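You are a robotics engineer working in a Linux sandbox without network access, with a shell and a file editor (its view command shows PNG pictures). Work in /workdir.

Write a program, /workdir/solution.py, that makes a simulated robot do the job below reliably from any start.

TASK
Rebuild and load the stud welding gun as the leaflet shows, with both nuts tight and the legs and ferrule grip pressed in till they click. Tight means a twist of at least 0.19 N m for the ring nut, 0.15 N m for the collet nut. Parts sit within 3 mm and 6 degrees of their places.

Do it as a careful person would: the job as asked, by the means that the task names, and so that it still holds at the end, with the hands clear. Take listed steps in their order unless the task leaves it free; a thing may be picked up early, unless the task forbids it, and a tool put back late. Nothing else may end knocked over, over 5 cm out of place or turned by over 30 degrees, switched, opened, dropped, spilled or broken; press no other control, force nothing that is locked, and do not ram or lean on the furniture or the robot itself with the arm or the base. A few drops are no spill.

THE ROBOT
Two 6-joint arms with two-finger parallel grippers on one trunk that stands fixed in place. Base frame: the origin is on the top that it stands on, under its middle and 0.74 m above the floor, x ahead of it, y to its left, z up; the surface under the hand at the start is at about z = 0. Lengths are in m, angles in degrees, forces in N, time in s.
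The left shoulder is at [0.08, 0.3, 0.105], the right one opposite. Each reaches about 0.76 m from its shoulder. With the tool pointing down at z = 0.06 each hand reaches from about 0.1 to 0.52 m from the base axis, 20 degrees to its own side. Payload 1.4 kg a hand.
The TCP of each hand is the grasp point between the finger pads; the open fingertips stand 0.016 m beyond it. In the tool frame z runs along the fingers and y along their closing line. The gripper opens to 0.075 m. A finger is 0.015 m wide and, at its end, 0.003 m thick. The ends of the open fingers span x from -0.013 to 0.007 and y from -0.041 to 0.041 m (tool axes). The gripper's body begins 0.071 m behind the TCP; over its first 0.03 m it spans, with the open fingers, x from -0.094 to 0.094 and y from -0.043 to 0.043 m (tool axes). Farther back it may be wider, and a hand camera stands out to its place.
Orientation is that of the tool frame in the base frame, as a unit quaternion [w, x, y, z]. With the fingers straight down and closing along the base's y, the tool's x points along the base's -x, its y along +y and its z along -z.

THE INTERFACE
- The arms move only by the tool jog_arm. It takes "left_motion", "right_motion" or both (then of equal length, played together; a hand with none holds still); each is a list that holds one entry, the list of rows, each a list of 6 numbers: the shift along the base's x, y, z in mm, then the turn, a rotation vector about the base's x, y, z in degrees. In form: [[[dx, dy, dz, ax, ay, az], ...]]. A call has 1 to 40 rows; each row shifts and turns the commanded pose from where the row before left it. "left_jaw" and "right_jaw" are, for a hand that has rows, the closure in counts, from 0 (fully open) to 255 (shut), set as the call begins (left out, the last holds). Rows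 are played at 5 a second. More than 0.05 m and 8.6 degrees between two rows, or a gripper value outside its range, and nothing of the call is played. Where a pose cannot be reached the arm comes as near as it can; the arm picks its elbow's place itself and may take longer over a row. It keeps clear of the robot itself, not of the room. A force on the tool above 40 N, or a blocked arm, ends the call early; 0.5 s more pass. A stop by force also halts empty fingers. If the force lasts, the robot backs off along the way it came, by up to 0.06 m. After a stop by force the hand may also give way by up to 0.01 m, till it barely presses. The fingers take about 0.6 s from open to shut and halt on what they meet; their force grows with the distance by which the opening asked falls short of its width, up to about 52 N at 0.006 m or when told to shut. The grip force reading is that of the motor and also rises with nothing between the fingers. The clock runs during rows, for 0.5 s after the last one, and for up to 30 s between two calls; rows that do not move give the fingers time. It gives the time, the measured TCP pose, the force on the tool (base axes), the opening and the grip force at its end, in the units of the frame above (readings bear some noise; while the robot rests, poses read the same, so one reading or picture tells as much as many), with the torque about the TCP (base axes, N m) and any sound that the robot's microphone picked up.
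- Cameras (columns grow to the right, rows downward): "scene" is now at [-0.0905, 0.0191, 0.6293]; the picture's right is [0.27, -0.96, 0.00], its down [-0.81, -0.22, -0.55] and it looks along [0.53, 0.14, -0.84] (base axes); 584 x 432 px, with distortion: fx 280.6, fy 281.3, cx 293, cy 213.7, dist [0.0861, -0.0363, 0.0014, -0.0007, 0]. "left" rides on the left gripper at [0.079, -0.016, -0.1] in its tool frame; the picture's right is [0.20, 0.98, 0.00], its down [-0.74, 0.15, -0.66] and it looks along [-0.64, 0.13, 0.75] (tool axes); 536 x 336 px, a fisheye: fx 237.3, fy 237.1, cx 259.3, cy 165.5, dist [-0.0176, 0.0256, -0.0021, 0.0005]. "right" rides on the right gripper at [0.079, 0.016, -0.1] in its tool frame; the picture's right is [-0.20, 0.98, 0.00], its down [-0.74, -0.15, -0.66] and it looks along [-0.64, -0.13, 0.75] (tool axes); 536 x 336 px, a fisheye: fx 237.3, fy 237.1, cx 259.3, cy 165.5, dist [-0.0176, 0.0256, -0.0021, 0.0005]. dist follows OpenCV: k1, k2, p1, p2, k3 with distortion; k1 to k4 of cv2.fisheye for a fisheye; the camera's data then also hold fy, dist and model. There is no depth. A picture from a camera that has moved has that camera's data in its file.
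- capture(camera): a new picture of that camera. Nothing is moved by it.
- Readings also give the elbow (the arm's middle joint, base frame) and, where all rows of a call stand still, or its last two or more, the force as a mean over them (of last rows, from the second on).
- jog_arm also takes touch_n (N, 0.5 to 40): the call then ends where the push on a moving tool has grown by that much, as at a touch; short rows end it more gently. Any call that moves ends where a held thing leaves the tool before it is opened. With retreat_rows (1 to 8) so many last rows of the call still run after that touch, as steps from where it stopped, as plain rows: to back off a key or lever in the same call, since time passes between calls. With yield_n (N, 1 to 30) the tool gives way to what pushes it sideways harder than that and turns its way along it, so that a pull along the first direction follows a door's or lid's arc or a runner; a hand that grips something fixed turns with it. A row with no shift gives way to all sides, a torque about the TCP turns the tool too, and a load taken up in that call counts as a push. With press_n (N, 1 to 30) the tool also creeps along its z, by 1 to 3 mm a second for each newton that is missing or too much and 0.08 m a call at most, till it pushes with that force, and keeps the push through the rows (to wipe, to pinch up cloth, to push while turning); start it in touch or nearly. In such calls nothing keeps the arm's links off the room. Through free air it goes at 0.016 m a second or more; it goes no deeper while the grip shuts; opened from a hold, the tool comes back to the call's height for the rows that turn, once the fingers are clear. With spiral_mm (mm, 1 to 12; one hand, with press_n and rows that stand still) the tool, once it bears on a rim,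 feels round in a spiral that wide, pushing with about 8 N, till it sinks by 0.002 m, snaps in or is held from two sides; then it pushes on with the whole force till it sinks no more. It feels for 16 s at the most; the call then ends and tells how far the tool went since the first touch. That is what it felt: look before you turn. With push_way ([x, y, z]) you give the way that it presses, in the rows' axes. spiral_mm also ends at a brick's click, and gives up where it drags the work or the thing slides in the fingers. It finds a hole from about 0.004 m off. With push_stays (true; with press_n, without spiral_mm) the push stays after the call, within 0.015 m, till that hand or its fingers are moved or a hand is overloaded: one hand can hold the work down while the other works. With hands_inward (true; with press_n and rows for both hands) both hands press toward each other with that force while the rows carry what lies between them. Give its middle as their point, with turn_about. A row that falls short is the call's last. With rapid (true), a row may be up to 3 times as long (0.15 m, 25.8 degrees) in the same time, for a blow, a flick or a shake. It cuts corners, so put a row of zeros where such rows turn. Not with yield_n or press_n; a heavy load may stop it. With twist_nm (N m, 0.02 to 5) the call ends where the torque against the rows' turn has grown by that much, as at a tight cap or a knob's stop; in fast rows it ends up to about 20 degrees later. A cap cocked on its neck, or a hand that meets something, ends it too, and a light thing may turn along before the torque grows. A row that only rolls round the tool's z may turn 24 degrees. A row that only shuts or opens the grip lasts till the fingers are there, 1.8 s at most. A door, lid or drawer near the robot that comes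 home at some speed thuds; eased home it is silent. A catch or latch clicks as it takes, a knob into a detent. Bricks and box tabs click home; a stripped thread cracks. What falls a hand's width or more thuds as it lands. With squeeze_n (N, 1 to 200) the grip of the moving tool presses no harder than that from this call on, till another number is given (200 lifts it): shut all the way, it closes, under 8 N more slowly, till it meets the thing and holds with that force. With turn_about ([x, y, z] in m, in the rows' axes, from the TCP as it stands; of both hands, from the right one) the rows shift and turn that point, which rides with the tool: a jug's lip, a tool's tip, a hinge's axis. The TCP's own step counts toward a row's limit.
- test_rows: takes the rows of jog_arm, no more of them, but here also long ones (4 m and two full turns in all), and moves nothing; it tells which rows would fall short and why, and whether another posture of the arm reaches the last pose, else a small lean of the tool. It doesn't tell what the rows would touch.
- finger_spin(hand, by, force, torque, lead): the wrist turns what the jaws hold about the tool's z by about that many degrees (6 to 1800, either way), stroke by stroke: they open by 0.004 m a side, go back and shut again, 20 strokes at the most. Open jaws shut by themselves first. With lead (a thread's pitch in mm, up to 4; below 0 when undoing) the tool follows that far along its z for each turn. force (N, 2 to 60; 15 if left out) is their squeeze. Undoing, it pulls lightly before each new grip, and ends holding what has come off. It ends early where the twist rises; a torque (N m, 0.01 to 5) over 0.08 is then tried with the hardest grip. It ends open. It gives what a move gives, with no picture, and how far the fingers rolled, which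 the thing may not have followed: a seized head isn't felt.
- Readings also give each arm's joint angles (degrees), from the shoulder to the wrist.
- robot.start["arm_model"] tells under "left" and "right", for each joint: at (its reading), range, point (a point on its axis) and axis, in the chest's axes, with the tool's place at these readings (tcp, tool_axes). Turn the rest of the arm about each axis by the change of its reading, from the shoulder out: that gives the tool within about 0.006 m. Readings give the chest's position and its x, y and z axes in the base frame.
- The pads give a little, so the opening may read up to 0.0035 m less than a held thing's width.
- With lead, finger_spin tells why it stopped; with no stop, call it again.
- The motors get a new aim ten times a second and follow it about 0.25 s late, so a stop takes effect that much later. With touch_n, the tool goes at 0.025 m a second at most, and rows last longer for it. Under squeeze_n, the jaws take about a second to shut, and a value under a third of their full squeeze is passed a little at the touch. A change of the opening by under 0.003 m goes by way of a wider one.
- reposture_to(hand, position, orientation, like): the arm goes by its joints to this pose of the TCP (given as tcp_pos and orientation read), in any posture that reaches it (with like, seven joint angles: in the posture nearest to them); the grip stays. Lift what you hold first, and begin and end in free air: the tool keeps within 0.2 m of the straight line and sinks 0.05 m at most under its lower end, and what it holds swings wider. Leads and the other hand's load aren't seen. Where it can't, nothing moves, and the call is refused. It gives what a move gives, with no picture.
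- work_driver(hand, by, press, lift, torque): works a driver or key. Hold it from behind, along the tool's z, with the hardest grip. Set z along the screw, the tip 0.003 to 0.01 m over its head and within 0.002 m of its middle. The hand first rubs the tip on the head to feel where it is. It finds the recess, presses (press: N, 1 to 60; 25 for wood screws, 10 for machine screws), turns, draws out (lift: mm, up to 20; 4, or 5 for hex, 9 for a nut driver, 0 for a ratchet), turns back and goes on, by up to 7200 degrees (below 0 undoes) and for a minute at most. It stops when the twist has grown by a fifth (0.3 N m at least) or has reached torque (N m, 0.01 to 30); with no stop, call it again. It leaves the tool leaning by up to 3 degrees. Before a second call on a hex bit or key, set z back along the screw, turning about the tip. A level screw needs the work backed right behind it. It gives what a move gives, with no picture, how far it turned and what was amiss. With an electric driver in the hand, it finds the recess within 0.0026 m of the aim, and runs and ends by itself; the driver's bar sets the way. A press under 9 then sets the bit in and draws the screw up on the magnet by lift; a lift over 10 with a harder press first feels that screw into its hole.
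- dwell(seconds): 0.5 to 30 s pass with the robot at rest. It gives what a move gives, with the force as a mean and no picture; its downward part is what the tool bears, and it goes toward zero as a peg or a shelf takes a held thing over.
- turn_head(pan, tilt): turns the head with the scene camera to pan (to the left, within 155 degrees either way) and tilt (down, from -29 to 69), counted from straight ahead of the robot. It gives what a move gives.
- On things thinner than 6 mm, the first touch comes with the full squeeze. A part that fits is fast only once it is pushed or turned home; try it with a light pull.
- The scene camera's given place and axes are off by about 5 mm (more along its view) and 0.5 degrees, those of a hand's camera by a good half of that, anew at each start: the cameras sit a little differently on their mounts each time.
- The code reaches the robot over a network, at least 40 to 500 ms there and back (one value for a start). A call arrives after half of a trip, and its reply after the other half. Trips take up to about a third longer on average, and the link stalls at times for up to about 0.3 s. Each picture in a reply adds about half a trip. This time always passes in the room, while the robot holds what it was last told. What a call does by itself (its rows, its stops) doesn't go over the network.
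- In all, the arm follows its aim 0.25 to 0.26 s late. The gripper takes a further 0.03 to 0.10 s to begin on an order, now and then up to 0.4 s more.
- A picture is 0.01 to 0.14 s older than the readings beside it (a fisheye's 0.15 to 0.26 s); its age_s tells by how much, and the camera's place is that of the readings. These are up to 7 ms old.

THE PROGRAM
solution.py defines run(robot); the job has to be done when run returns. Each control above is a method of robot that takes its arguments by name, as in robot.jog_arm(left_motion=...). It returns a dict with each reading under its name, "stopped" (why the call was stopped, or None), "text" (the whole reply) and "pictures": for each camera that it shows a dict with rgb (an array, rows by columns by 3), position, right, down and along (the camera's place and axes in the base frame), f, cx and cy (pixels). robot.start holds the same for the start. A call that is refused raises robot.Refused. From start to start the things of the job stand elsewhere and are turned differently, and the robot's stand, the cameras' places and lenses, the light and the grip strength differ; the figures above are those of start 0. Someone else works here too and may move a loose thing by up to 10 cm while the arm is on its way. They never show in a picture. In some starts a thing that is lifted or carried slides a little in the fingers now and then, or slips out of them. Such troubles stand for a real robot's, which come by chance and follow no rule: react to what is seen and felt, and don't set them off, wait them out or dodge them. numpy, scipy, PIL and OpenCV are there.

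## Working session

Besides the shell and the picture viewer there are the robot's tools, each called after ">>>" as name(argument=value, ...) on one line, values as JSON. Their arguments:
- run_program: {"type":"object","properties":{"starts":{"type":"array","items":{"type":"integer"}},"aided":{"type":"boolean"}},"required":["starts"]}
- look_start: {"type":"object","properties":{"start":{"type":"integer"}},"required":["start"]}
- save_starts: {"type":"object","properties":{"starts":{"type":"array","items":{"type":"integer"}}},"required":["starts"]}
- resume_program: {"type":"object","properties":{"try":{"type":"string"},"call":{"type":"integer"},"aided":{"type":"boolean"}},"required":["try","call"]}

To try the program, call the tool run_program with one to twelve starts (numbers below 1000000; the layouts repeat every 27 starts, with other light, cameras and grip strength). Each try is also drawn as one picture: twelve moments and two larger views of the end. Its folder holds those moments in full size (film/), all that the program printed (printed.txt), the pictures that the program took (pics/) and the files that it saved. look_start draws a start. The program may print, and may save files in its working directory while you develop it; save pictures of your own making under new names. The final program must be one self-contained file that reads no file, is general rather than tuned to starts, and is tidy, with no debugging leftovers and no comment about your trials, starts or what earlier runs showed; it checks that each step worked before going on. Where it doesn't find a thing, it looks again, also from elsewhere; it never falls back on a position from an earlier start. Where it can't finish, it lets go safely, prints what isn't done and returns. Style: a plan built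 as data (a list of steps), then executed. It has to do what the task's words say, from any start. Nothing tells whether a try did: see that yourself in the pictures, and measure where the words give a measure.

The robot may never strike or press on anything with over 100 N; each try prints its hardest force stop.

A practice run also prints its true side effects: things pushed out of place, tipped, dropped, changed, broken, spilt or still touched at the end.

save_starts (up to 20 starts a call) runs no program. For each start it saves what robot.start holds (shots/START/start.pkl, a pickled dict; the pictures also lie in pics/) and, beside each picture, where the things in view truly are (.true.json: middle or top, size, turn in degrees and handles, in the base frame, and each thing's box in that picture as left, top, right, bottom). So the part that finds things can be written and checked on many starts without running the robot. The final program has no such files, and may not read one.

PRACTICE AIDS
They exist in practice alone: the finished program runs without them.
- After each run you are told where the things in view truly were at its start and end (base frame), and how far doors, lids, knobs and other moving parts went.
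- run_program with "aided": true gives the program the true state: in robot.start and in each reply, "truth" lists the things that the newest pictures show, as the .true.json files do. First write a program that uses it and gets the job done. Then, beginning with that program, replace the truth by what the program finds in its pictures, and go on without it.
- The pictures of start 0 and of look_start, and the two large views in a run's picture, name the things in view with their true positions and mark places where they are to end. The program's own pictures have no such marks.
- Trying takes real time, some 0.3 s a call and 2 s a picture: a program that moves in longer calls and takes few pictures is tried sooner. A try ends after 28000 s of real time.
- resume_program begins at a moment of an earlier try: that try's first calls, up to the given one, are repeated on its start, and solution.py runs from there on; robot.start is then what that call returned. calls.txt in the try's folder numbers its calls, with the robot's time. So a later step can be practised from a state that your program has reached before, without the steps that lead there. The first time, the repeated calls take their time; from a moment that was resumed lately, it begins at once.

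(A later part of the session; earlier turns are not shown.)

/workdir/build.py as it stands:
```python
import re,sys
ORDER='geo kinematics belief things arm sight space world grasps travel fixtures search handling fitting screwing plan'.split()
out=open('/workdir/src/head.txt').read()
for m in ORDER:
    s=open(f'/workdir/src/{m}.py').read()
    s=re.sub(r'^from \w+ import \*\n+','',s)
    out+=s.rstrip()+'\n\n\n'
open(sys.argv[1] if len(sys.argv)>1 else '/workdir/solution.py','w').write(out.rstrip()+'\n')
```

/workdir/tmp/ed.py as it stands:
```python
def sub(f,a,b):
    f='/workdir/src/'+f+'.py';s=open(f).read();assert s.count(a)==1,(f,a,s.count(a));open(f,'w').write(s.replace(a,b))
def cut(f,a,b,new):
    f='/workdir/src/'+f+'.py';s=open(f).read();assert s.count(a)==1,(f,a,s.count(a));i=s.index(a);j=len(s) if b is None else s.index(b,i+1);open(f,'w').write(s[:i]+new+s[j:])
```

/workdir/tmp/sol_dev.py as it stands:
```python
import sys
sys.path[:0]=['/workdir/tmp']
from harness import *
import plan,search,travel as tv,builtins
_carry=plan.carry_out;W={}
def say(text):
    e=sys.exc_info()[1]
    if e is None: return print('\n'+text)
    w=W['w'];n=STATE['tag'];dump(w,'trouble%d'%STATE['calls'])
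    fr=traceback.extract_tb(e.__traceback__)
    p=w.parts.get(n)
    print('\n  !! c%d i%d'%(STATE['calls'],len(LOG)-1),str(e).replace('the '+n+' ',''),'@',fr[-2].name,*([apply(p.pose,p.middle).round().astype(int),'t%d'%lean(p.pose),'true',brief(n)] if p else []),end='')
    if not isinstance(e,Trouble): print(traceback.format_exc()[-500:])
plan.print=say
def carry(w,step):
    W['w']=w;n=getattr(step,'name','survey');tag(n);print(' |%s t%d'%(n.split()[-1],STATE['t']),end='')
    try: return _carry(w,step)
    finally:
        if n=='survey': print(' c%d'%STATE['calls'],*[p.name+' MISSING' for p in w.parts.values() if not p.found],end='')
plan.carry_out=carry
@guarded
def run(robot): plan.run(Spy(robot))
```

View /workdir/tmp/a.png

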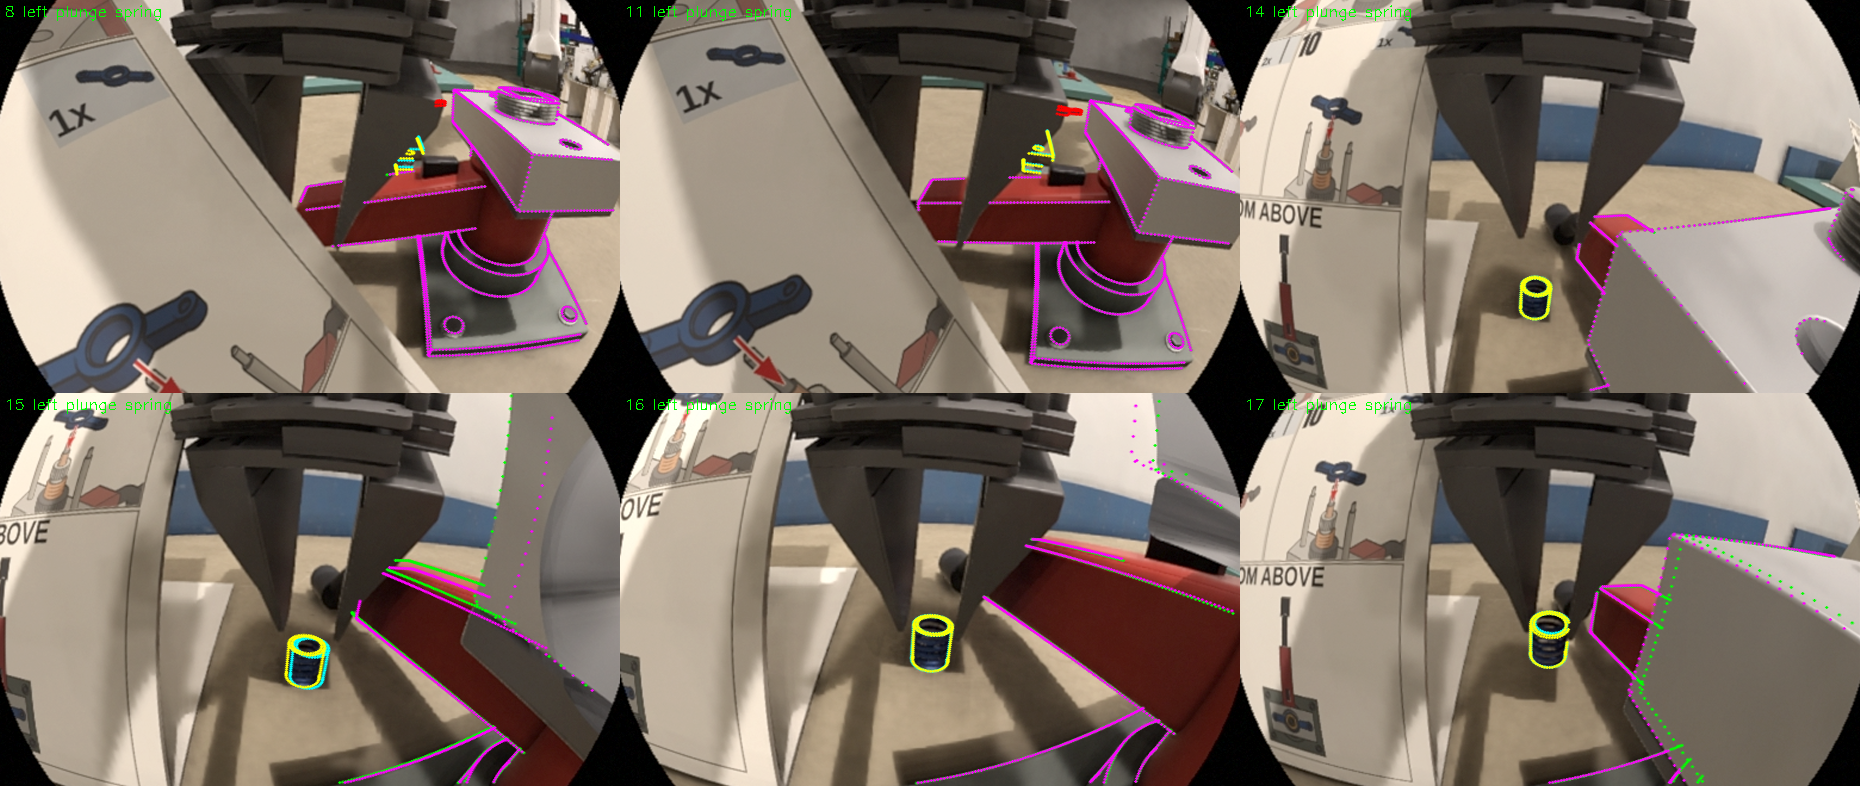

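```bash
cd /workdir && wc -l src/* && cat build.py && cat tmp/sol_dev.py && cat tmp/ed.py
```

```text
      0 src/__pycache__
    188 src/arm.py
    159 src/belief.py
    218 src/fitting.py
    119 src/fixtures.py
    489 src/geo.py
    165 src/grasps.py
    148 src/handling.py
      5 src/head.txt
     92 src/kinematics.py
     70 src/plan.py
    129 src/screwing.py
    263 src/search.py
    155 src/sight.py
    129 src/space.py
    114 src/things.py
     85 src/travel.py
    141 src/world.py
   2669 totalwc: src/__pycache__: Is a directory
```

```bash
cd /workdir && cat src/head.txt src/geo.py src/kinematics.py src/belief.py src/things.py
```

```text
"""Rebuilds and loads the stud welding gun in the order of its leaflet.

The job is the list PLAN at the end of this file. All things are found by their colours and measured by
their edges; one filter keeps the true places of the hands, cameras and parts.
"""
import re
from contextlib import contextmanager, suppress
from dataclasses import dataclass

import cv2
import numpy as np
from scipy.spatial import ConvexHull
from scipy.spatial.transform import Rotation

# ---------------------------------------------------------------- poses (mm, degrees)

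RAD = np.pi / 180
UP = np.array([0.0, 0.0, 1.0])


def norm(v):
    return float(np.linalg.norm(v))


def unit(v):
    v = np.asarray(v, float)
    return v / (np.linalg.norm(v, axis=-1, keepdims=True) + 1e-12)


def wrap(angle, period=360.0):
    return (angle + period / 2) % period - period / 2


def bearing(v):
    return float(np.arctan2(v[1], v[0]) / RAD)


def rot(vector):
    return cv2.Rodrigues(np.asarray(vector, float) * RAD)[0]


def rotvec(R):
    return Rotation.from_matrix(R[:3, :3]).as_rotvec() / RAD


def rot_x(a):
    return rot([a, 0, 0])


def rot_y(a):
    return rot([0, a, 0])


def rot_z(a):
    return rot([0, 0, a])


def pose(p=(0, 0, 0), R=None):
    T = np.eye(4)
    T[:3, 3] = p
    if R is not None:
        T[:3, :3] = R
    return T


def inv(T):
    return pose(-T[:3, :3].T @ T[:3, 3], T[:3, :3].T)


def apply(T, points):
    return np.asarray(points, float) @ T[:3, :3].T + T[:3, 3]


def twist(d):
    """The pose for a shift d[:3] and a rotation vector d[3:]."""
    return pose(d[:3], rot(d[3:]))


def untwist(T):
    return np.concatenate([T[:3, 3], rotvec(T)])


def shifted(T, v):
    return pose(T[:3, 3] + v, T[:3, :3])


def turned(T, vector, about):
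    R = rot(vector)
    return pose(about + R @ (T[:3, 3] - about), R @ T[:3, :3])


def lean(T):
    """The angle between a pose's z and the vertical."""
    return float(np.arccos(np.clip(T[2, 2], -1, 1)) / RAD)


# ---------------------------------------------------------------- shapes

SKIN = 0.35


class Lathe:
    """A solid of revolution about a vertical axis; the profile runs anticlockwise in (r, z)."""

    def __init__(self, profile, at=(0, 0), rims=None, sides=None):
        self.profile = np.array(profile, float)
        self.at = np.array([*at, 0.0])
        count = len(profile)
        self.rims = [i for i in (range(count) if rims is None else rims) if profile[i][0] > 0]
        self.sides = list(range(count) if sides is None else sides)
        self.radius = self.profile[:, 0].max()
        self.low, self.high = self.profile[:, 1].min(), self.profile[:, 1].max()
        self.corners = self.at + [(x, y, z) for x in (-self.radius, self.radius)
                                  for y in (-self.radius, self.radius) for z in (self.low, self.high)]
        self.table = None

    def curves(self, eye):
        found = [("ring", self.at + [0, 0, z], r) for r, z in self.profile[self.rims]]
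        d = eye - self.at
        far, way = np.hypot(d[0], d[1]) + 1e-6, np.arctan2(d[1], d[0])
        for i in self.sides:
            (r0, z0), (r1, z1) = self.profile[i], self.profile[(i + 1) % len(self.profile)]
            if z1 > z0 and r0 > 0:
                cos = np.clip((r0 + (d[2] - z0) * (r1 - r0) / (z1 - z0)) / far, -1, 1)
                for a in way + np.arccos(cos) * np.array([1, -1]):
                    e = np.array([np.cos(a), np.sin(a), 0])
                    found.append(("line" if abs(cos) < 1 else "none",
                                  self.at + r0 * e + z0 * UP, self.at + r1 * e + z1 * UP))
        return found

    def distance(self, points):
        out = np.hypot(points[:, 0] - self.at[0], points[:, 1] - self.at[1]) - self.radius
        off = np.maximum(self.low - points[:, 2], points[:, 2] - self.high)
        return np.hypot(out.clip(0), off.clip(0)) + np.minimum(np.maximum(out, off), 0)

    def hides(self, points, eye):
        if self.table is None:
            outline = self.profile - [0, self.low]
            outline[outline[:, 0] <= 0, 0] = -2
            table = np.zeros((int((self.high - self.low) * 8) + 17, int(self.radius * 8) + 26), np.uint8)
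            cv2.fillPoly(table, [np.round(outline * 8 + [16, 8]).astype(np.int32)], 1)
            self.table = cv2.distanceTransform(table, cv2.DIST_L2, 3) > SKIN * 8 + 0.5
        p, d = points - self.at, unit(eye - points)
        a = d[:, 0] ** 2 + d[:, 1] ** 2 + 1e-9
        b = (p[:, :2] * d[:, :2]).sum(1)
        root = np.sqrt(np.maximum(b * b - a * ((p[:, :2] ** 2).sum(1) - self.radius ** 2), 0))
        ends = (np.array([self.low, self.high]) - p[:, 2:]) / (d[:, 2:] + 1e-9)
        near = np.maximum(np.maximum((-b - root) / a, ends.min(1)), 0)
        far = np.minimum(np.minimum((-b + root) / a, ends.max(1)), np.linalg.norm(eye - points, axis=1))
        hidden = np.zeros(len(points), bool)
        i = np.flatnonzero(far > near)
        t = near[i, None] + (far - near)[i, None] * np.linspace(0, 1, 28)
        q = p[i, None] + d[i, None] * t[..., None]
        row = np.round((q[..., 2] - self.low) * 8 + 8).astype(int)
        hidden[i] = self.table[row, np.round(np.hypot(q[..., 0], q[..., 1]) * 8 + 16).astype(int)].any(1)
        return hidden


class Hull:
    """A convex solid; edges are the corner pairs that show in pictures (by default all creases)."""

    def __init__(self, corners, edges=None):
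        self.corners = np.array(corners, float)
        hull = ConvexHull(self.corners)
        normals = hull.equations[:, :3]
        creases = [(i, j) for i, near in enumerate(hull.neighbors) for j in near if normals[i] @ normals[j] < 0.95]
        shared = {tuple(sorted(set(hull.simplices[i]) & set(hull.simplices[j]))) for i, j in creases}
        self.edges = sorted(shared) if edges is None else edges
        self.planes = np.unique(hull.equations.round(5), axis=0)
        ways = np.unique(unit([*normals, *(normals[i] + normals[j] for i, j in creases)]).round(5), axis=0)
        self.bounds = ways.T, (self.corners @ ways.T).max(0)

    def curves(self, eye):
        return [("line", self.corners[i], self.corners[j]) for i, j in self.edges]

    def distance(self, points):
        return (points @ self.bounds[0] - self.bounds[1]).max(1)

    def hides(self, points, eye):
        height = points @ self.planes[:, :3].T + self.planes[:, 3] + SKIN
        rise = (eye - points) @ self.planes[:, :3].T + 1e-9
        t = -height / rise
        return np.where(rise < 0, t, 0).max(1).clip(0) < np.where(rise > 0, t, 1).min(1).clip(None, 1)


class Mark:
    """Edges that lie on the surface of a solid."""

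    def __init__(self, *curves):
        self.lines = [(kind, np.array(a, float), np.array(b, float)) for kind, a, b in curves]
        self.corners = np.zeros((0, 3))

    def curves(self, eye):
        return self.lines

    def distance(self, points):
        return np.full(len(points), np.inf)

    def hides(self, points, eye):
        return np.zeros(len(points), bool)


class Balls:
    """Balls (x, y, z, radius) that stand for something in the way."""

    def __init__(self, balls):
        self.balls = balls

    def hides(self, points, eye):
        rays, centres = unit(points - eye), self.balls[:, :3] - eye
        along = (rays @ centres.T).clip(0, np.linalg.norm(points - eye, axis=1)[:, None])
        return ((centres ** 2).sum(1) - 2 * along * (rays @ centres.T) + along ** 2 < self.balls[:, 3] ** 2).any(1)


def box(x, y, z, edges=None):
    return Hull([(a, b, c) for a in x for b in y for c in z], edges)


def tube(inner, outer, low, high, at=(0, 0), **shown):
    return Lathe([(inner, low), (outer, low), (outer, high), (inner, high)], at, **shown)


def edge_points(shape, eye, spacing, counts=None):
    """Points on the edges of a shape (a list of solids) seen from eye, their tangents and curves."""
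    curves = [c for solid in shape for c in solid.curves(eye)]
    if counts is None:
        counts = [0 if kind == "none" else
                  int(max(6, 2 * np.pi * b / spacing) if kind == "ring" else norm(b - a) / spacing)
                  for kind, a, b in curves]
    points, tangents = [], []
    for (kind, a, b), n in zip(curves, counts):
        t = (np.arange(n) + 0.5) / max(n, 1)
        if kind == "ring":
            c, s = np.cos(2 * np.pi * t), np.sin(2 * np.pi * t)
            points.append(a + b * np.stack([c, s, 0 * t], 1))
            tangents.append(np.stack([-s, c, 0 * t], 1))
        else:
            points.append(a + (b - a) * t[:, None])
            tangents.append(np.tile(unit(b - a), (n, 1)))
    return np.concatenate(points), np.concatenate(tangents), np.repeat(np.arange(len(counts)), counts)


def hidden(points, bodies):
    """Which points (camera frame) lie behind one of the bodies, given as (shape, pose in camera)."""
    mask = np.zeros(len(points), bool)
    for shape, T in bodies:
        back = inv(T)
        local = apply(back, points)
        for solid in shape:
            left = np.flatnonzero(~mask)
            mask[left] = solid.hides(local[left], back[:3, 3])
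    return mask


# ---------------------------------------------------------------- pictures

@dataclass(frozen=True)
class Tint:
    """A colour against the table's, in logarithms: the range of its brightness, its red and its blue over
    green, and how much these two scatter."""
    brightness: tuple
    hue: tuple
    scatter: tuple

    def likeness(self, tints):
        light, hue = tints[..., 0], tints[..., 1:]
        if norm(self.hue) > 0.3:
            hue = hue * np.minimum(1, 1.1 * norm(self.hue) / (np.hypot(hue[..., :1], hue[..., 1:]) + 1e-6))
        off = (hue - np.float32(self.hue)) / np.float32(self.scatter)
        return np.exp(-0.5 * (off[..., 0] ** 2 + off[..., 1] ** 2 + ((light - light.clip(*self.brightness)) / 0.08) ** 2))


BENCH = Tint((-1.2, 0.04), (0.005, -0.02), (0.02, 0.035))
PRINT = "fine dark strokes"


class Picture:
    def __init__(self, data):
        u, _, v = np.linalg.svd(np.array([data["right"], data["down"], data["along"]], float).T)
        self.given = pose(np.array(data["position"]) * 1000, u @ v)
        self.rgb = np.ascontiguousarray(data["rgb"])
        self.f = np.array([data["f"], data.get("fy", data["f"])], float)
        self.c = np.array([data["cx"], data["cy"]], float)
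        self.k = np.array([*data.get("dist", ()), 0, 0, 0, 0, 0], float)
        self.fisheye = data.get("model") == "fisheye"
        self.size = np.array(self.rgb.shape[1::-1])
        root = np.sqrt(self.rgb.astype(np.float32) + 12) * 20
        mix = np.array([[0.3, 0.5, 0.2], [1.1, -1.1, 0], [0.5, 0.5, -1.0]], np.float32)
        self.tones = cv2.GaussianBlur(root @ mix.T, (0, 0), 0.55)
        self.fields, self.tints = {}, None

    def calibrate(self, pixels, before=None):
        """Relates all colours to that of the lit table, which most of these pixels show; returns that colour."""
        logs = np.log(cv2.GaussianBlur(self.rgb.astype(np.float32), (0, 0), 0.5) + 8)
        tints = logs @ np.array([[1 / 3, 1, 0], [1 / 3, -1, -1], [1 / 3, 0, 1]], np.float32)
        table = before
        if len(pixels):
            found = self.sample(pixels[:, None], tints)[:, 0]
            usual = np.median(found, 0) if before is None else before
            found = found[np.abs(found - usual)[:, 1:].max(1) < 0.04]
            if len(found) > 40 or before is None:
                table = np.median(found[found[:, 0] >= np.median(found[:, 0])], 0)
        self.tints = tints - table.astype(np.float32)
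        sheen = cv2.medianBlur((self.tints[::3, ::3, 0] * 400).clip(0, 255).astype(np.uint8), 21)
        self.tints[..., 0] -= cv2.resize(sheen, self.rgb.shape[1::-1]) / np.float32(400)
        return table

    def evidence(self, tint, blur=0):
        """For each pixel how likely it shows this tint (from 0 to 1), smeared by blur pixels."""
        if (tint, blur) not in self.fields:
            if blur:
                found = cv2.GaussianBlur(self.evidence(tint), (0, 0), blur)
            elif tint is PRINT:
                light = np.ascontiguousarray(self.tints[..., 0])
                strokes = cv2.morphologyEx(light, cv2.MORPH_BLACKHAT, np.ones((7, 7))) * (1 - self.evidence(BENCH))
                found = np.minimum(cv2.GaussianBlur((strokes - 0.04).clip(0, 0.3), (0, 0), 3) * 25, 1)
            else:
                like = tint.likeness(self.tints)
                found = like / (like + 0.06 + (0 if tint is BENCH else self.evidence(BENCH)))
            self.fields[tint, blur] = found
        return self.fields[tint, blur]

    def field(self, blur):
        """The direction of the edges at each pixel (as a doubled angle), smeared by blur pixels."""
        if blur not in self.fields:
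            gx = cv2.Sobel(self.tones, cv2.CV_32F, 1, 0) / 8
            gy = cv2.Sobel(self.tones, cv2.CV_32F, 0, 1) / 8
            xx, xy, yy = (gx * gx).sum(2), (gx * gy).sum(2), (gy * gy).sum(2)
            power = xx + yy
            around = cv2.GaussianBlur(power, (0, 0), 1.5)
            field = np.dstack([xx - yy, 2 * xy]) / (0.3 * power + 1.4 * around + 12)[..., None]
            self.fields[blur] = cv2.GaussianBlur(field, (0, 0), blur) * np.hypot(1, blur) if blur else field
        return self.fields[blur]

    def project(self, points):
        X, k = np.asarray(points, float), self.k
        if self.fisheye:
            r = np.hypot(X[..., 0], X[..., 1]) + 1e-9
            t = np.arctan2(r, X[..., 2]).clip(0, 1.6)
            s = t * t
            m = X[..., :2] * (t * (1 + s * (k[0] + s * (k[1] + s * (k[2] + s * k[3])))) / r)[..., None]
        else:
            x, y = (np.moveaxis(X[..., :2], -1, 0) / np.maximum(X[..., 2], 1e-3)).clip(-1.6, 1.6)
            s = x * x + y * y
            g = 1 + s * (k[0] + s * (k[1] + s * k[4]))
            m = np.stack([x * g + 2 * k[2] * x * y + k[3] * (s + 2 * x * x),
                          y * g + k[2] * (s + 2 * y * y) + 2 * k[3] * x * y], -1)
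        return m * self.f + self.c

    def ray(self, pixels):
        aim = (np.asarray(pixels, float) - self.c) / self.f
        m = aim.copy()
        for _ in range(12):
            r = np.linalg.norm(m, axis=-1, keepdims=True) + 1e-9
            d = np.concatenate([m * np.sin(r) / r, np.cos(r)] if self.fisheye else [m, np.ones_like(r)], -1)
            m = m + aim - (self.project(d) - self.c) / self.f
        return unit(d)

    def shows(self, pixels, border=4):
        inside = ((pixels >= border) & (pixels <= self.size - 1 - border)).all(-1)
        if self.fisheye:
            inside &= np.linalg.norm(pixels - self.c, axis=-1) < 258 - border
        return inside

    def sample(self, pixels, image=None):
        image = self.tones if image is None else image
        grid = np.asarray(pixels, np.float32).reshape(len(pixels), -1, 2)
        values = cv2.remap(image, grid, None, cv2.INTER_LINEAR, borderMode=cv2.BORDER_REPLICATE)
        return values.reshape(pixels.shape[:-1] + image.shape[2:])

    def edges_across(self, pixels, normals, reach):
< truncated lines 372-540 >
... 3]) * RAD, axes]).T


def sag(side, q):
    """How far the weight of the arm bends each joint beyond its reading."""
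    poses = link_poses(side, q)[..., :6, :3, :]
    centres = np.einsum("...lij,lj->...li", poses, LINK_CENTRES)
    levers = np.einsum("jl,...jli->...ji", np.triu([LINK_WEIGHTS] * 6), centres[..., None, :, :] - poses[..., None, :, 3])
    axes = np.stack([poses[..., j, :, axis] for j, axis in enumerate(AXES)], -2)
    return (np.cross(UP, levers) * axes).sum(-1) / 1000 * COMPLIANCE


def inverse(side, T):
    """Joint angles for tool poses of shape (..., 4, 4); NaN where the arm is too short."""
    wrist = T @ inv(TOOL)
    x, y, z = np.moveaxis(wrist[..., :3, 3] - SHOULDER[side], -1, 0)
    turn = np.arctan2(y, x)
    cos, sin = np.cos(turn)[..., None], np.sin(turn)[..., None]
    ahead = cos * wrist[..., 0, :3] + sin * wrist[..., 1, :3]
    across = cos * wrist[..., 1, :3] - sin * wrist[..., 0, :3]
    slope = np.arctan2(ahead[..., 2], wrist[..., 2, 2])
    r = np.hypot(x, y) - LINKS[1][0] - LINKS[4][2] * np.sin(slope)
    z = z - LINKS[4][2] * np.cos(slope)
    upper, fore, far = LINKS[2][2], norm(LINKS[3]), np.hypot(r, z)
    bend = (upper ** 2 + far ** 2 - fore ** 2) / (2 * upper * far)
    lift = np.arctan2(r, z) - np.arccos(np.where(np.abs(bend) <= 1, bend, np.nan))
    elbow = np.arctan2(r - upper * np.sin(lift), z - upper * np.cos(lift)) - np.arctan2(LINKS[3][0], LINKS[3][2])
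    return np.stack([turn, lift, elbow - lift, slope - elbow, -np.arcsin(across[..., 2].clip(-1, 1)),
                     np.arctan2(across[..., 0], across[..., 1])], -1) / RAD


def joint_room(side, q):
    """How far the joint nearest to its end is from it."""
    return np.nan_to_num(np.minimum(q - LIMITS[side][0], LIMITS[side][1] - q).min(-1), nan=-99)


def between(a, b, step):
    """Evenly spaced values after a up to b, no component moving by more than step."""
    count = max(1, int(np.ceil(np.abs((np.asarray(b, float) - a) / step).max() - 1e-6)))
    return [a + (np.asarray(b, float) - a) * (i + 1) / count for i in range(count)]


def straight(A, B, mm, degrees):
    """Poses after A up to B along a straight line."""
    shift, turn = B[:3, 3] - A[:3, 3], rotvec(B[:3, :3] @ A[:3, :3].T)
    return [pose(A[:3, 3] + t * shift, rot(t * turn) @ A[:3, :3])
            for t in between(0.0, 1.0, 1 / max(norm(shift) / mm, norm(turn) / degrees, 1))]
from kinematics import *

# ---------------------------------------------------------------- what is where: one Kalman filter


def adjoint(T):
    """Turns a twist in the frame T into the same twist in T's parent."""
    R, p = T[:3, :3], T[:3, 3]
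    return np.block([[R, np.cross(p, R.T).T * RAD], [np.zeros((3, 3)), R]])


def spread(sigma, about=None):
    """The covariance of a twist with these deviations along the axes of the frame about."""
    covariance = np.diag(np.square(sigma, dtype=float))
    return covariance if about is None else adjoint(about) @ covariance @ adjoint(about).T


class Belief:
    """The joint uncertainty of all frames: hands, cameras, fixtures and parts."""

    def __init__(self):
        self.frames = []
        self.covariance = np.zeros((0, 0))

    def add(self, sigma):
        start = len(self.covariance)
        self.covariance = np.pad(self.covariance, (0, len(sigma)))
        self.covariance[start:, start:] = spread(sigma)
        return slice(start, start + len(sigma))

    def relative(self, a, b):
        """The pose of frame b in frame a (None is the table), and its derivative by the state."""
        if a is None:
            return b.pose, b.jacobian()
        T = inv(a.pose) @ b.pose
        return T, b.jacobian() - adjoint(inv(T)) @ a.jacobian()

    def doubt(self, a, b):
        J = self.relative(a, b)[1]
        return J @ self.covariance @ J.T

    def fuse(self, a, b, weights, values):
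        """Takes in that weights @ (the error twist of b in a) was measured as values, at unit noise."""
        H = weights @ self.relative(a, b)[1]
        cross = self.covariance @ H.T
        gain = cross @ np.linalg.inv(H @ cross + np.eye(len(H)))
        self.covariance = self.covariance - gain @ cross.T
        self.covariance = (self.covariance + self.covariance.T) / 2
        for frame in self.frames:
            frame.correct(gain @ values)

    def rewrite(self, slot, rows, noise):
        """Replaces the errors in slot by rows @ (the state's error) plus noise."""
        F = np.eye(len(self.covariance))
        F[slot] = rows
        self.covariance = F @ self.covariance @ F.T
        self.covariance[slot, slot] += noise


class Frame:
    """An uncertain pose that rides on a parent frame, or stands on the table."""

    def __init__(self, belief, T, sigma, parent=None):
        self.belief, self.local, self.parent = belief, T, parent
        self.slot = belief.add(sigma)
        belief.frames.append(self)

    @property
    def pose(self):
        return self.local if self.parent is None else self.parent.pose @ self.local

    @property
    def position(self):
        return self.pose[:3, 3]

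    def own_rows(self):
        return np.eye(len(self.belief.covariance))[self.slot]

    def jacobian(self):
        if self.parent is None:
            return self.own_rows()
        return self.own_rows() + adjoint(inv(self.local)) @ self.parent.jacobian()

    def correct(self, error):
        self.local = self.local @ twist(error[self.slot])

    def put(self, T, sigma, parent=None):
        """Forgets all that was known and starts from T in the parent."""
        self.local, self.parent = T, parent
        self.belief.rewrite(self.slot, 0, spread(sigma))

    def ride(self, parent):
        """Stays where it is, but from now on moves with this parent."""
        self.local, rows = self.belief.relative(parent, self)
        self.parent = parent
        self.belief.rewrite(self.slot, rows, 0)

    def reframe(self, T):
        """Takes in that it lies at T in its own former frame."""
        self.local = self.local @ T
        self.belief.rewrite(self.slot, adjoint(inv(T)) @ self.own_rows(), 0)

    def loosen(self, sigma, about=None):
        self.belief.covariance[self.slot, self.slot] += spread(sigma, about)

    def tie(self, other, T, sigma, about=None):
        """Takes in that this frame lies at T in the other, within sigma along the axes of about."""
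        weights = np.diag(1 / np.array(sigma, float)) @ adjoint(np.eye(4) if about is None else inv(about))
        error = untwist(inv(self.belief.relative(other, self)[0]) @ T)
        self.belief.fuse(other, self, weights, weights @ error)


class Wrist(Frame):
    """Where a hand truly is: the read joints plus their offsets and sag, a shift, and a drifting rest."""

    DRIFT = np.array([0.8, 0.8, 0.8, 0.25, 0.25, 0.25])
    PLAY = 3.5 * DRIFT
    OFFSETS = np.array([1.0, 0.8, 0.8, 2.6, 2.2, 2.6, 11, 9, 4])

    def __init__(self, belief, side):
        super().__init__(belief, np.eye(4), self.DRIFT)
        self.side, self.joints, self.sag, self.offsets = side, None, None, np.zeros(9)
        self.offset_slot = belief.add(self.OFFSETS)

    def forget(self, share):
        """Doubts what has been learnt of the offsets by a share of their first doubt."""
        self.belief.covariance[self.offset_slot, self.offset_slot] += spread(share * self.OFFSETS)

    def bent(self, q):
        return q + self.offsets[:6] + sag(self.side, q)

    def true(self, q):
        return pose(self.offsets[6:]) @ forward(self.side, self.bent(q)) @ self.local

    def joints_for(self, T):
        """What the joints have to read for the hand to be truly at T."""
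        q = inverse(self.side, pose(-self.offsets[6:]) @ T @ inv(self.local)) - self.offsets[:6]
        return q - sag(self.side, q - sag(self.side, q))

    @property
    def pose(self):
        return pose(self.offsets[6:]) @ forward(self.side, self.joints + self.offsets[:6] + self.sag) @ self.local

    def jacobian(self):
        J, back = self.own_rows(), self.pose[:3, :3].T
        rates = np.hstack([joint_rates(self.side, self.joints + self.offsets[:6]), np.eye(6, 3)])
        J[:, self.offset_slot] = np.kron(np.eye(2), back) @ rates
        return J

    def correct(self, error):
        super().correct(error)
        self.offsets = self.offsets + error[self.offset_slot]

    def move(self, joints):
        if self.joints is not None and norm(joints - self.joints) > 0.15:
            kept = np.exp(-0.01 - norm(joints - self.joints) / 120)
            self.local = twist(kept * untwist(self.local))
            self.belief.rewrite(self.slot, kept * self.own_rows(), spread(self.DRIFT) * (1 - kept ** 2))
        self.joints, self.sag = joints, sag(self.side, joints)
from belief import *

# ---------------------------------------------------------------- the things of the job

BLUE = Tint((-2.2, -0.2), (-0.33, 0.52), (0.14, 0.14))
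ORANGE = Tint((-2.4, -0.1), (0.52, -0.5), (0.16, 0.2))
YELLOW = Tint((-1.8, 0.1), (0.13, -0.6), (0.08, 0.17))
RED = Tint((-1.6, -0.2), (0.9, 0.02), (0.2, 0.12))
BLACK = Tint((-2.6, -0.7), (-0.06, 0.15), (0.04, 0.07))
SILVER = Tint((-1.3, 0.5), (-0.06, 0.12), (0.035, 0.05))
CREAM = Tint((0.14, 0.5), (-0.03, 0.04), (0.03, 0.04))
PAPER = Tint((-0.5, 0.5), (-0.05, 0.1), (0.02, 0.025))
WOOD = Tint((-1.0, 0.15), (0.08, -0.1), (0.025, 0.035))

BLOCK_TOP, BOSS_TOP, LEG_SPAN = 113.7, 124.9, 46.0
BORE = [(11.1 * x, 11.1 * y, BOSS_TOP) for x, y in ((1, 1), (-1, 1), (-1, -1), (1, -1))]

GUN = [box((-29, 29), (-60, 60), (89, BLOCK_TOP)),
       tube(0, 18.5, BLOCK_TOP, BOSS_TOP),
       Mark(*[("ring", (0, y, BLOCK_TOP), 5.2) for y in (-LEG_SPAN, LEG_SPAN)],
            *[("line", BORE[i], BORE[i - 1]) for i in range(4)]),
       box((-54.8, 54.8), (-75, 75), (0, 7.9)),
       tube(0, 39.3, 7.9, 28.1),
       tube(0, 30.75, 28.1, 89, rims=[1]),
       *[tube(0, 5.7, 7.9, 11.5, (x, y), rims=[2], sides=[]) for x in (-41, 41) for y in (-61, 61)],
       Hull([(x, y, z) for y in (-15, 15) for x, z in ((20, 46.5), (20, 75.8), (137, 26.6), (137, 57.2))],
            [(0, 2), (1, 3), (2, 3), (4, 6), (5, 7), (6, 7), (3, 7), (2, 6)]),
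       box((30, 66), (-8, 8), (66, 84), []),
       Hull([(x, y, z) for y in (-13, 13) for x, z in ((137, 30), (137, 54), (180, 0), (231, 0), (231, 28))], [])]

RACK = [box((-18, 18), (-120, 70), (3.3, 18.6)),
        box((-18, 18), (-139, 89), (0, 3.3), [(1, 3), (5, 7), (1, 5), (3, 7)]),
        Mark(("ring", (0, 50, 18.6), 6))]

LEAFLET = [Hull([(x, y, z) for x in (-210.5, 210.5) for y, z in ((-95, 4), (55, 264.7), (-92, 0), (59, 262))],
                [(0, 4), (1, 5), (0, 1), (4, 5)]),
           box((-210.5, 210.5), (-92, 97), (0, 3), []),
           Hull([(x, y, z) for x in (-150, 150) for y, z in ((-90, 0), (97, 0), (58, 258))], [])]

BACK_WALL = [box((0, 300), (-2000, 2000), (-800, 1500), [])]
MAST = [tube(0, 49, 0, 52), tube(0, 38, 52, 100),
        Hull([(x + dx, y, z) for x, z in ((0, 100), (-170, 480)) for dx in (-22, 22) for y in (-22, 22)])]
ARM_FOOT = [box((-38, 38), (-102, 102), (0, 5))]

SPRING = [tube(7.2, 8.6, 0.9, 20.9, rims=[1, 2, 3])]
PISTON = [box((-9.6, 9.6), (-9.6, 9.6), (0.4, 12.8)),
          Lathe([(0, 12.8), (8.85, 12.8), (8.85, 41), (8.85, 57.6), (6.55, 57.6), (6.55, 42), (0, 42)],
                rims=[1, 2, 3, 4])]
RING_NUT = [tube(9.65, 23.55, 0.5, 15.5, rims=[1, 2, 3])]
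BELLOWS = [Lathe([(9.6, 0.9), (12.3, 0.9), (15.3, 2.4), (15.3, 18.1), (12.3, 20), (9.6, 20)], rims=[0, 2, 3, 5])]
COLLET = [tube(4.0, 5.7, 0.7, 37)]
COLLET_NUT = [tube(6.3, 13.2, 0.5, 15.6, rims=[1, 2, 3])]
STUD = [tube(0, 3.6, 0.8, 48)]
LEG = [Lathe([(0, 1), (4.9, 1), (4.9, 103.6), (2.95, 103.6), (2.95, 116), (0, 116)], rims=[1, 2, 4])]
FOOT_PLATE = [tube(12.2, 19.9, 0.7, 10.1),
              *[tube(3.5, 8.9, 0.7, 8.2, (x, 0)) for x in (-LEG_SPAN, LEG_SPAN)],
              *[box(x, (-7.5, 7.5), (0.7, 8), [(0, 4), (1, 5), (2, 6), (3, 7)]) for x in ((-41, -17), (17, 41))]]
GRIP = [Lathe([(5.6, 0.6), (11.75, 0.6), (11.75, 11), (15.2, 11), (15.2, 19.3), (9, 19.3), (9, 10.8), (5.6, 10.8)],
              rims=[0, 1, 3, 4, 5, 7])]
FERRULE = [tube(4.4, 8.45, 0.6, 15.4)]


def finger_shape(sign, width, carrier):
    def corners(*points):
        return [(x, sign * (y + width / 2), z) for x, y, z in points]

    middle = (7.5, 0, -12.6), (7.5, 6.5, -12.6), (-16.5, 0, 1.9), (-16.5, 6.5, 1.9)
    heel = (-42.8, 0, -38.1), (-42.8, 12.5, -38.1)
    solids = [Hull(corners((7.5, 0, 15.6), (7.5, 1.5, 15.6), (-4.5, 0, 15.6), (-4.5, 1.5, 15.6), *middle),
                   [(1, 5), (2, 6), (0, 2)]),
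              Hull(corners(*middle, (11.7, 0, -51.6), (11.7, 20.9, -57.9), *heel), [(1, 5), (2, 6)]),
              Hull(corners((11.7, 3, -57.9), (11.7, 20.9, -57.9), (11.7, 4, -64), (11.7, 20.9, -64), *heel,
                           (-60, 0, -64.6), (-60, 20.9, -64.6), (-20, 3, -64.6), (-20, 20.9, -64.6)),
                   [(1, 3)] if carrier else [(1, 3), (2, 3), (3, 9)])]
    if carrier:
        solids.append(Hull(corners(*[(x, y, z) for x in (-25, 11.7) for y in (-32, 20.9) for z in (-68.6, -65.3)]),
                           [(5, 7), (6, 7), (2, 6)]))
    return solids


def hand_shape(side, width):
    sign = 1 if side == "left" else -1
    return [*finger_shape(sign, width, True), *finger_shape(-sign, width, False),
            box((-94, 8), (-43, 43), (-130, -69), [])]


# Balls (x, y, z, radius) that enclose each link, in the link's frame.
LINK_BALLS = ([(0, 0, -75, 42), (0, 0, -35, 42), (20, 0, 0, 52)],
              [(0, 0, 60, 42), (0, 0, 110, 38), (0, 0, 160, 40), (0, 0, 210, 48), (0, 0, 264, 60)],
              [(15, 0, 55, 56), (75, 0, 60, 46), (130, 0, 60, 38), (185, 0, 60, 38), (245, 0, 60, 50)],
              [(10, 0, -35, 44), (40, 0, -72, 42)],
              [(0, 0, 0, 38)],
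              [(0, 0, -38, 35)])


def body_balls(side):
    """Balls that enclose the gripper's body and its camera, in the tool frame."""
    y = -16 if side == "left" else 16
    return np.array([*[(x, edge, -77, 14) for x in (-80, -56, -30, -5) for edge in (-30, 30)],
                     (-44, 0, -98, 37), (-79, 0, -86, 20), (-8, 0, -78, 17),
                     (0, y, -132, 15), (25, y, -125, 15), (52, y, -118, 14), (81, y, -106, 22)])


def finger_balls(width):
    """Balls that fill both fingers, and small ones along their outer edges, in the tool frame."""
    balls = [(x, 9, -61, 11) for x in (-85, -66)]
    for z, count in ((-57, 3), (-41, 4), (-27, 4), (-15, 4), (-5, 4), (3, 4), (9, 4), (14.2, 4)):
        half = 0.75 + 0.125 * (15.6 - z)
        for x in np.linspace(-4.5 - 0.72 * (15.6 - z) + half, 7.5 - 0.1 * min(z + 12, 0) - half, count):
            balls.append((x, half, z, half * 1.1 + 0.3))
    for edge in ([(7.5, 6.5, -12.6), (11.7, 20.9, -57.9)], [(-16.5, 6.5, 1.9), (-42.8, 12.5, -38.1)]):
        balls += [(*point, 0.3) for point in np.linspace(*edge, 8)]
    balls = np.array(balls) + (0, width / 2, 0, 0)
    return np.vstack([balls, balls * (1, -1, 1, 1)])
```

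```bash
cd /workdir && cat build.py; echo ------; cat tmp/sol_dev.py; echo ------; cat tmp/ed.py; echo ------; sed -n 360,489p src/geo.py; sed -n 1,50p src/kinematics.py
```

```text
import re,sys
ORDER='geo kinematics belief things arm sight space world grasps travel fixtures search handling fitting screwing plan'.split()
out=open('/workdir/src/head.txt').read()
for m in ORDER:
    s=open(f'/workdir/src/{m}.py').read()
    s=re.sub(r'^from \w+ import \*\n+','',s)
    out+=s.rstrip()+'\n\n\n'
open(sys.argv[1] if len(sys.argv)>1 else '/workdir/solution.py','w').write(out.rstrip()+'\n')
------
import sys
sys.path[:0]=['/workdir/tmp']
from harness import *
import plan,search,travel as tv,builtins
_carry=plan.carry_out;W={}
def say(text):
    e=sys.exc_info()[1]
    if e is None: return print('\n'+text)
    w=W['w'];n=STATE['tag'];dump(w,'trouble%d'%STATE['calls'])
    fr=traceback.extract_tb(e.__traceback__)
    p=w.parts.get(n)
    print('\n  !! c%d i%d'%(STATE['calls'],len(LOG)-1),str(e).replace('the '+n+' ',''),'@',fr[-2].name,*([apply(p.pose,p.middle).round().astype(int),'t%d'%lean(p.pose),'true',brief(n)] if p else []),end='')
    if not isinstance(e,Trouble): print(traceback.format_exc()[-500:])
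plan.print=say
def carry(w,step):
    W['w']=w;n=getattr(step,'name','survey');tag(n);print(' |%s t%d'%(n.split()[-1],STATE['t']),end='')
    try: return _carry(w,step)
    finally:
        if n=='survey': print(' c%d'%STATE['calls'],*[p.name+' MISSING' for p in w.parts.values() if not p.found],end='')
plan.carry_out=carry
@guarded
def run(robot): plan.run(Spy(robot))
------
def sub(f,a,b):
    f='/workdir/src/'+f+'.py';s=open(f).read();assert s.count(a)==1,(f,a,s.count(a));open(f,'w').write(s.replace(a,b))
def cut(f,a,b,new):
    f='/workdir/src/'+f+'.py';s=open(f).read();assert s.count(a)==1,(f,a,s.count(a));i=s.index(a);j=len(s) if b is None else s.index(b,i+1);open(f,'w').write(s[:i]+new+s[j:])
------
    def sample(self, pixels, image=None):
        image = self.tones if image is None else image
        grid = np.asarray(pixels, np.float32).reshape(len(pixels), -1, 2)
        values = cv2.remap(image, grid, None, cv2.INTER_LINEAR, borderMode=cv2.BORDER_REPLICATE)
        return values.reshape(pixels.shape[:-1] + image.shape[2:])

    def edges_across(self, pixels, normals, reach):
        """Offsets along each normal and the strength of the edge peaks found there (0 where none)."""
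        steps = np.arange(-reach - 1.5, reach + 1.6, 0.5)
        along = normals[:, ::-1] * [1, -1]
        line = pixels[:, None] + normals[:, None] * steps[:, None]
        tones = sum(self.sample(line + along[:, None] * s) for s in (-1.0, 0.0, 1.0)) / 3
        slope = np.linalg.norm(tones[:, 2:] - tones[:, :-2], axis=2)
        a, b, c = slope[:, :-2], slope[:, 1:-1], slope[:, 2:]
        offsets = steps[2:-2] + 0.25 * ((c - a) / np.maximum(2 * b - a - c, 1e-6)).clip(-1, 1)
        return offsets, np.where((b > a) & (b >= c), b, 0)


EDGE_BIAS = 0.3


class Outline:
    """The edge points of one shape that a picture shows, given its pose T in the camera.

    With the shape's tint, its silhouette also counts as a border of that tint."""

    def __init__(self, picture, shape, T, bodies=(), tint=None):
        self.picture, self.tint = picture, tint
        eye = inv(T)[:3, 3]
        points, tangents, curve = edge_points(shape, eye, 2 * norm(eye) / picture.f[0])
        X, along = apply(T, points), tangents @ T[:3, :3].T
        facing = (np.abs((unit(X) * along).sum(1)) < 0.95) & ~hidden(X, [(shape, T)])
        keep = facing & (X[:, 2] > 10) & picture.shows(picture.project(X))
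        keep[keep] = ~hidden(X[keep], bodies)
        self.share = keep.sum() / max(facing.sum(), 1)
        self.points, self.tangents, self.curve = points[keep], tangents[keep], curve[keep]
        self.outward = np.zeros(len(self))
        if tint is not None:
            aside = unit(np.cross(along, X))[keep] * max(1.0, norm(eye) / picture.f[0])
            ahead, behind = (hidden(3 * (X[keep] + sign * aside), [(shape, T)]) for sign in (1, -1))
            self.outward = behind * 1.0 - ahead

    def __len__(self):
        return len(self.points)

    def project(self, T):
        pixels = self.picture.project(apply(T, self.points))
        along = unit(self.picture.project(apply(T, self.points + 0.05 * self.tangents)) - pixels)
        return pixels, along[:, ::-1] * [1, -1]

    def jacobian(self, T, pixels, normals):
        """How far each point moves across its edge for a twist of the shape in its own frame."""
        X = apply(T, self.points)
        g = np.stack([((self.picture.project(X + 0.01 * T[:3, i]) - pixels) * normals).sum(1) * 100
                      for i in range(3)], 1)
        return np.hstack([g, np.cross(self.points, g) * RAD])

    def match(self, pixels, normals, spread):
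        """For each point the offset to its likeliest edge, and how much that is to be trusted."""
        offsets, strength = self.picture.edges_across(pixels, normals, float(np.ceil(2.5 * spread)))
        clear = strength ** 2 / (strength ** 2 + 6.0 ** 2)
        likely = clear * strength ** 0.3 * np.exp(-0.5 * (offsets / spread) ** 2)
        rows, best = np.arange(len(pixels)), likely.argmax(1)
        found = offsets[rows, best]
        trust = clear[rows, best] * np.exp(-0.5 * (found / spread) ** 2)
        return found, trust * likely[rows, best] / (likely.sum(1) + 1e-9)

    def equations(self, T, blur):
        """Six equations of unit noise for the twist that lays the outline on the edges, and the mean trust."""
        pixels, normals = self.project(T)
        offsets, trust = self.match(pixels, normals, blur)
        rows = np.column_stack([self.jacobian(T, pixels, normals), offsets])
        weight = trust / (0.75 * blur) ** 2
        member = (self.curve == np.unique(self.curve)[:, None]) * weight
        shared = member @ rows
        normal = rows.T @ (rows * weight[:, None]) - shared.T @ (shared / (member.sum(1) + EDGE_BIAS ** -2)[:, None])
        power, axes = np.linalg.eigh(normal[:6, :6])
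        root = np.sqrt(power.clip(1e-9))
        return (axes * root).T, axes.T @ normal[:6, 6] / root, float(trust.mean())

    def score(self, T, twists, blur, most=160):
        """How well the picture's edges agree with the outline after each of the twists."""
        pick = slice(None, None, max(1, len(self) // most))
        pixels, normals = (v[pick] for v in self.project(T))
        moved = pixels[:, None] + np.einsum("nij,kj->nki", self.flow(T)[pick], twists, optimize=True)
        field = self.picture.sample(moved, self.picture.field(blur))
        doubled = np.stack([normals[:, 0] ** 2 - normals[:, 1] ** 2, 2 * normals.prod(1)], 1)
        score = np.einsum("nki,ni->k", field, doubled.astype(np.float32), optimize=True) / len(pixels)
        return score + self.border(moved, normals, self.outward[pick], blur)

    def border(self, pixels, normals, outward, blur):
        """For pixels (n, k, 2), by how much the tint falls off across the silhouette."""
        rim = outward != 0
        if not rim.any():
            return np.zeros(pixels.shape[1])
        step = (normals * outward[:, None])[rim, None] * (1.2 + 0.6 * blur)
        evidence = self.picture.evidence(self.tint, blur)
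        inner, outer = (self.picture.sample(pixels[rim] + sign * step, evidence) for sign in (-1, 1))
        return (inner - outer).mean(0)

    def contrast(self, T):
        pixels, normals = self.project(T)
        return float(self.border(pixels[:, None], normals, self.outward, 0)[0])

    def flow(self, T):
        """How each point moves in the picture for a twist of the shape."""
        X = apply(T, self.points)
        g = np.stack([self.picture.project(X + 0.01 * T[:3, i]) - self.picture.project(X)
                      for i in range(3)], 2) * 100
        return np.concatenate([g, np.cross(self.points[:, None], g) * RAD], 2)

    def search(self, T, covariance):
        """The twist within the covariance that best lays the outline on the picture."""
        flow = self.flow(T)
        values, vectors = np.linalg.eigh(covariance)
        root = vectors * np.sqrt(values.clip(0))
        power, axes = np.linalg.eigh(root.T @ np.einsum("nij,nik->jk", flow, flow) @ root / len(self))
        sigma = np.sqrt(power.clip(1e-12))
        basis, sigma = (root @ axes)[:, sigma > 0.5], sigma[sigma > 0.5]
        rng = np.random.default_rng(0)
        count = int(min(12000, 40 * np.prod(1 + sigma * 1.2)))
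        z = rng.normal(size=(count, len(sigma))) * 1.25
        z[0] = 0
        cost = min(0.02, 1.0 / len(self))
        for blur, keep, step in ((2.0, 60, 1.6), (1.2, 40, 1.0), (1.2, 20, 0.7), (0, 8, 0.4), (0, 1, 0)):
            z = z[np.argsort(cost * (z * z).sum(1) - self.score(T, z @ basis.T, blur))[:keep]]
            if step:
                z = np.concatenate([z, (z[:, None] + rng.normal(size=(keep, 30, len(sigma)))
                                        * np.minimum(step / sigma, 0.7)).reshape(keep * 30, len(sigma))])
        return basis @ z[0]
from geo import *

# ---------------------------------------------------------------- the arms' geometry

SIDES = ("left", "right")
SHOULDER = {"left": np.array([60.0, 300, 105]), "right": np.array([60.0, -300, 105])}
LIMITS = {"left": np.array([[-173.0, -88, -88, -178, -88, -118], [148, 118, 85, -2, 88, 118]]),
          "right": np.array([[-148.0, -88, -88, -178, -88, -118], [173, 118, 85, -2, 88, 118]])}
LINKS = ((0, 0, 0), (20, 0, 0), (0, 0, 264), (245, 0, 60), (0, 0, -74), (0, 0, 0))
AXES = (2, 1, 1, 1, 0, 2)
LINK_WEIGHTS = (0, 12.8, 10.8, 4.4, 3.9, 8.8)
LINK_CENTRES = ((0, 0, 0, 1), (0, 0, 132, 1), (120, 0, 55, 1), (20, 0, -50, 1), (0, 0, 0, 1), (0, 0, -70, 1))
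COMPLIANCE = (0, 0.05, 0.1, 0.25, 0.6, 0)
DOWN = np.diag([-1.0, 1, -1])
TOOL = pose((-44, 0, -166.3), DOWN)


def pointing(yaw, pitch):
    """The tool's orientation with its fingers tipped from straight down by pitch toward yaw."""
    return rot_z(yaw) @ rot_y(-pitch) @ DOWN


def link_poses(side, q):
    """The poses of the six links and of the tool, for joint angles of shape (..., 6)."""
    q = np.asarray(q, float) * RAD
    T, poses = pose(SHOULDER[side]), []
    for j, (link, axis) in enumerate(zip(LINKS, AXES)):
        a, b = (axis + 1) % 3, (axis + 2) % 3
        joint = np.tile(pose(link), q.shape[:-1] + (1, 1))
        joint[..., a, a] = joint[..., b, b] = np.cos(q[..., j])
        joint[..., b, a], joint[..., a, b] = np.sin(q[..., j]), -np.sin(q[..., j])
        T = T @ joint
        poses.append(T)
    return np.stack(poses + [T @ TOOL], -3)


def forward(side, q):
    return link_poses(side, q)[..., 6, :, :]


def joint_rates(side, q, point=None):
    """Shift of a point (by default the TCP) and turn of the tool per degree of each joint."""
    poses = link_poses(side, q)
    axes = poses[np.arange(6), :3, AXES]
    point = poses[6, :3, 3] if point is None else point
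    return np.hstack([np.cross(axes, point - poses[:6, :3, 3]) * RAD, axes]).T


def sag(side, q):
    """How far the weight of the arm bends each joint beyond its reading."""
```

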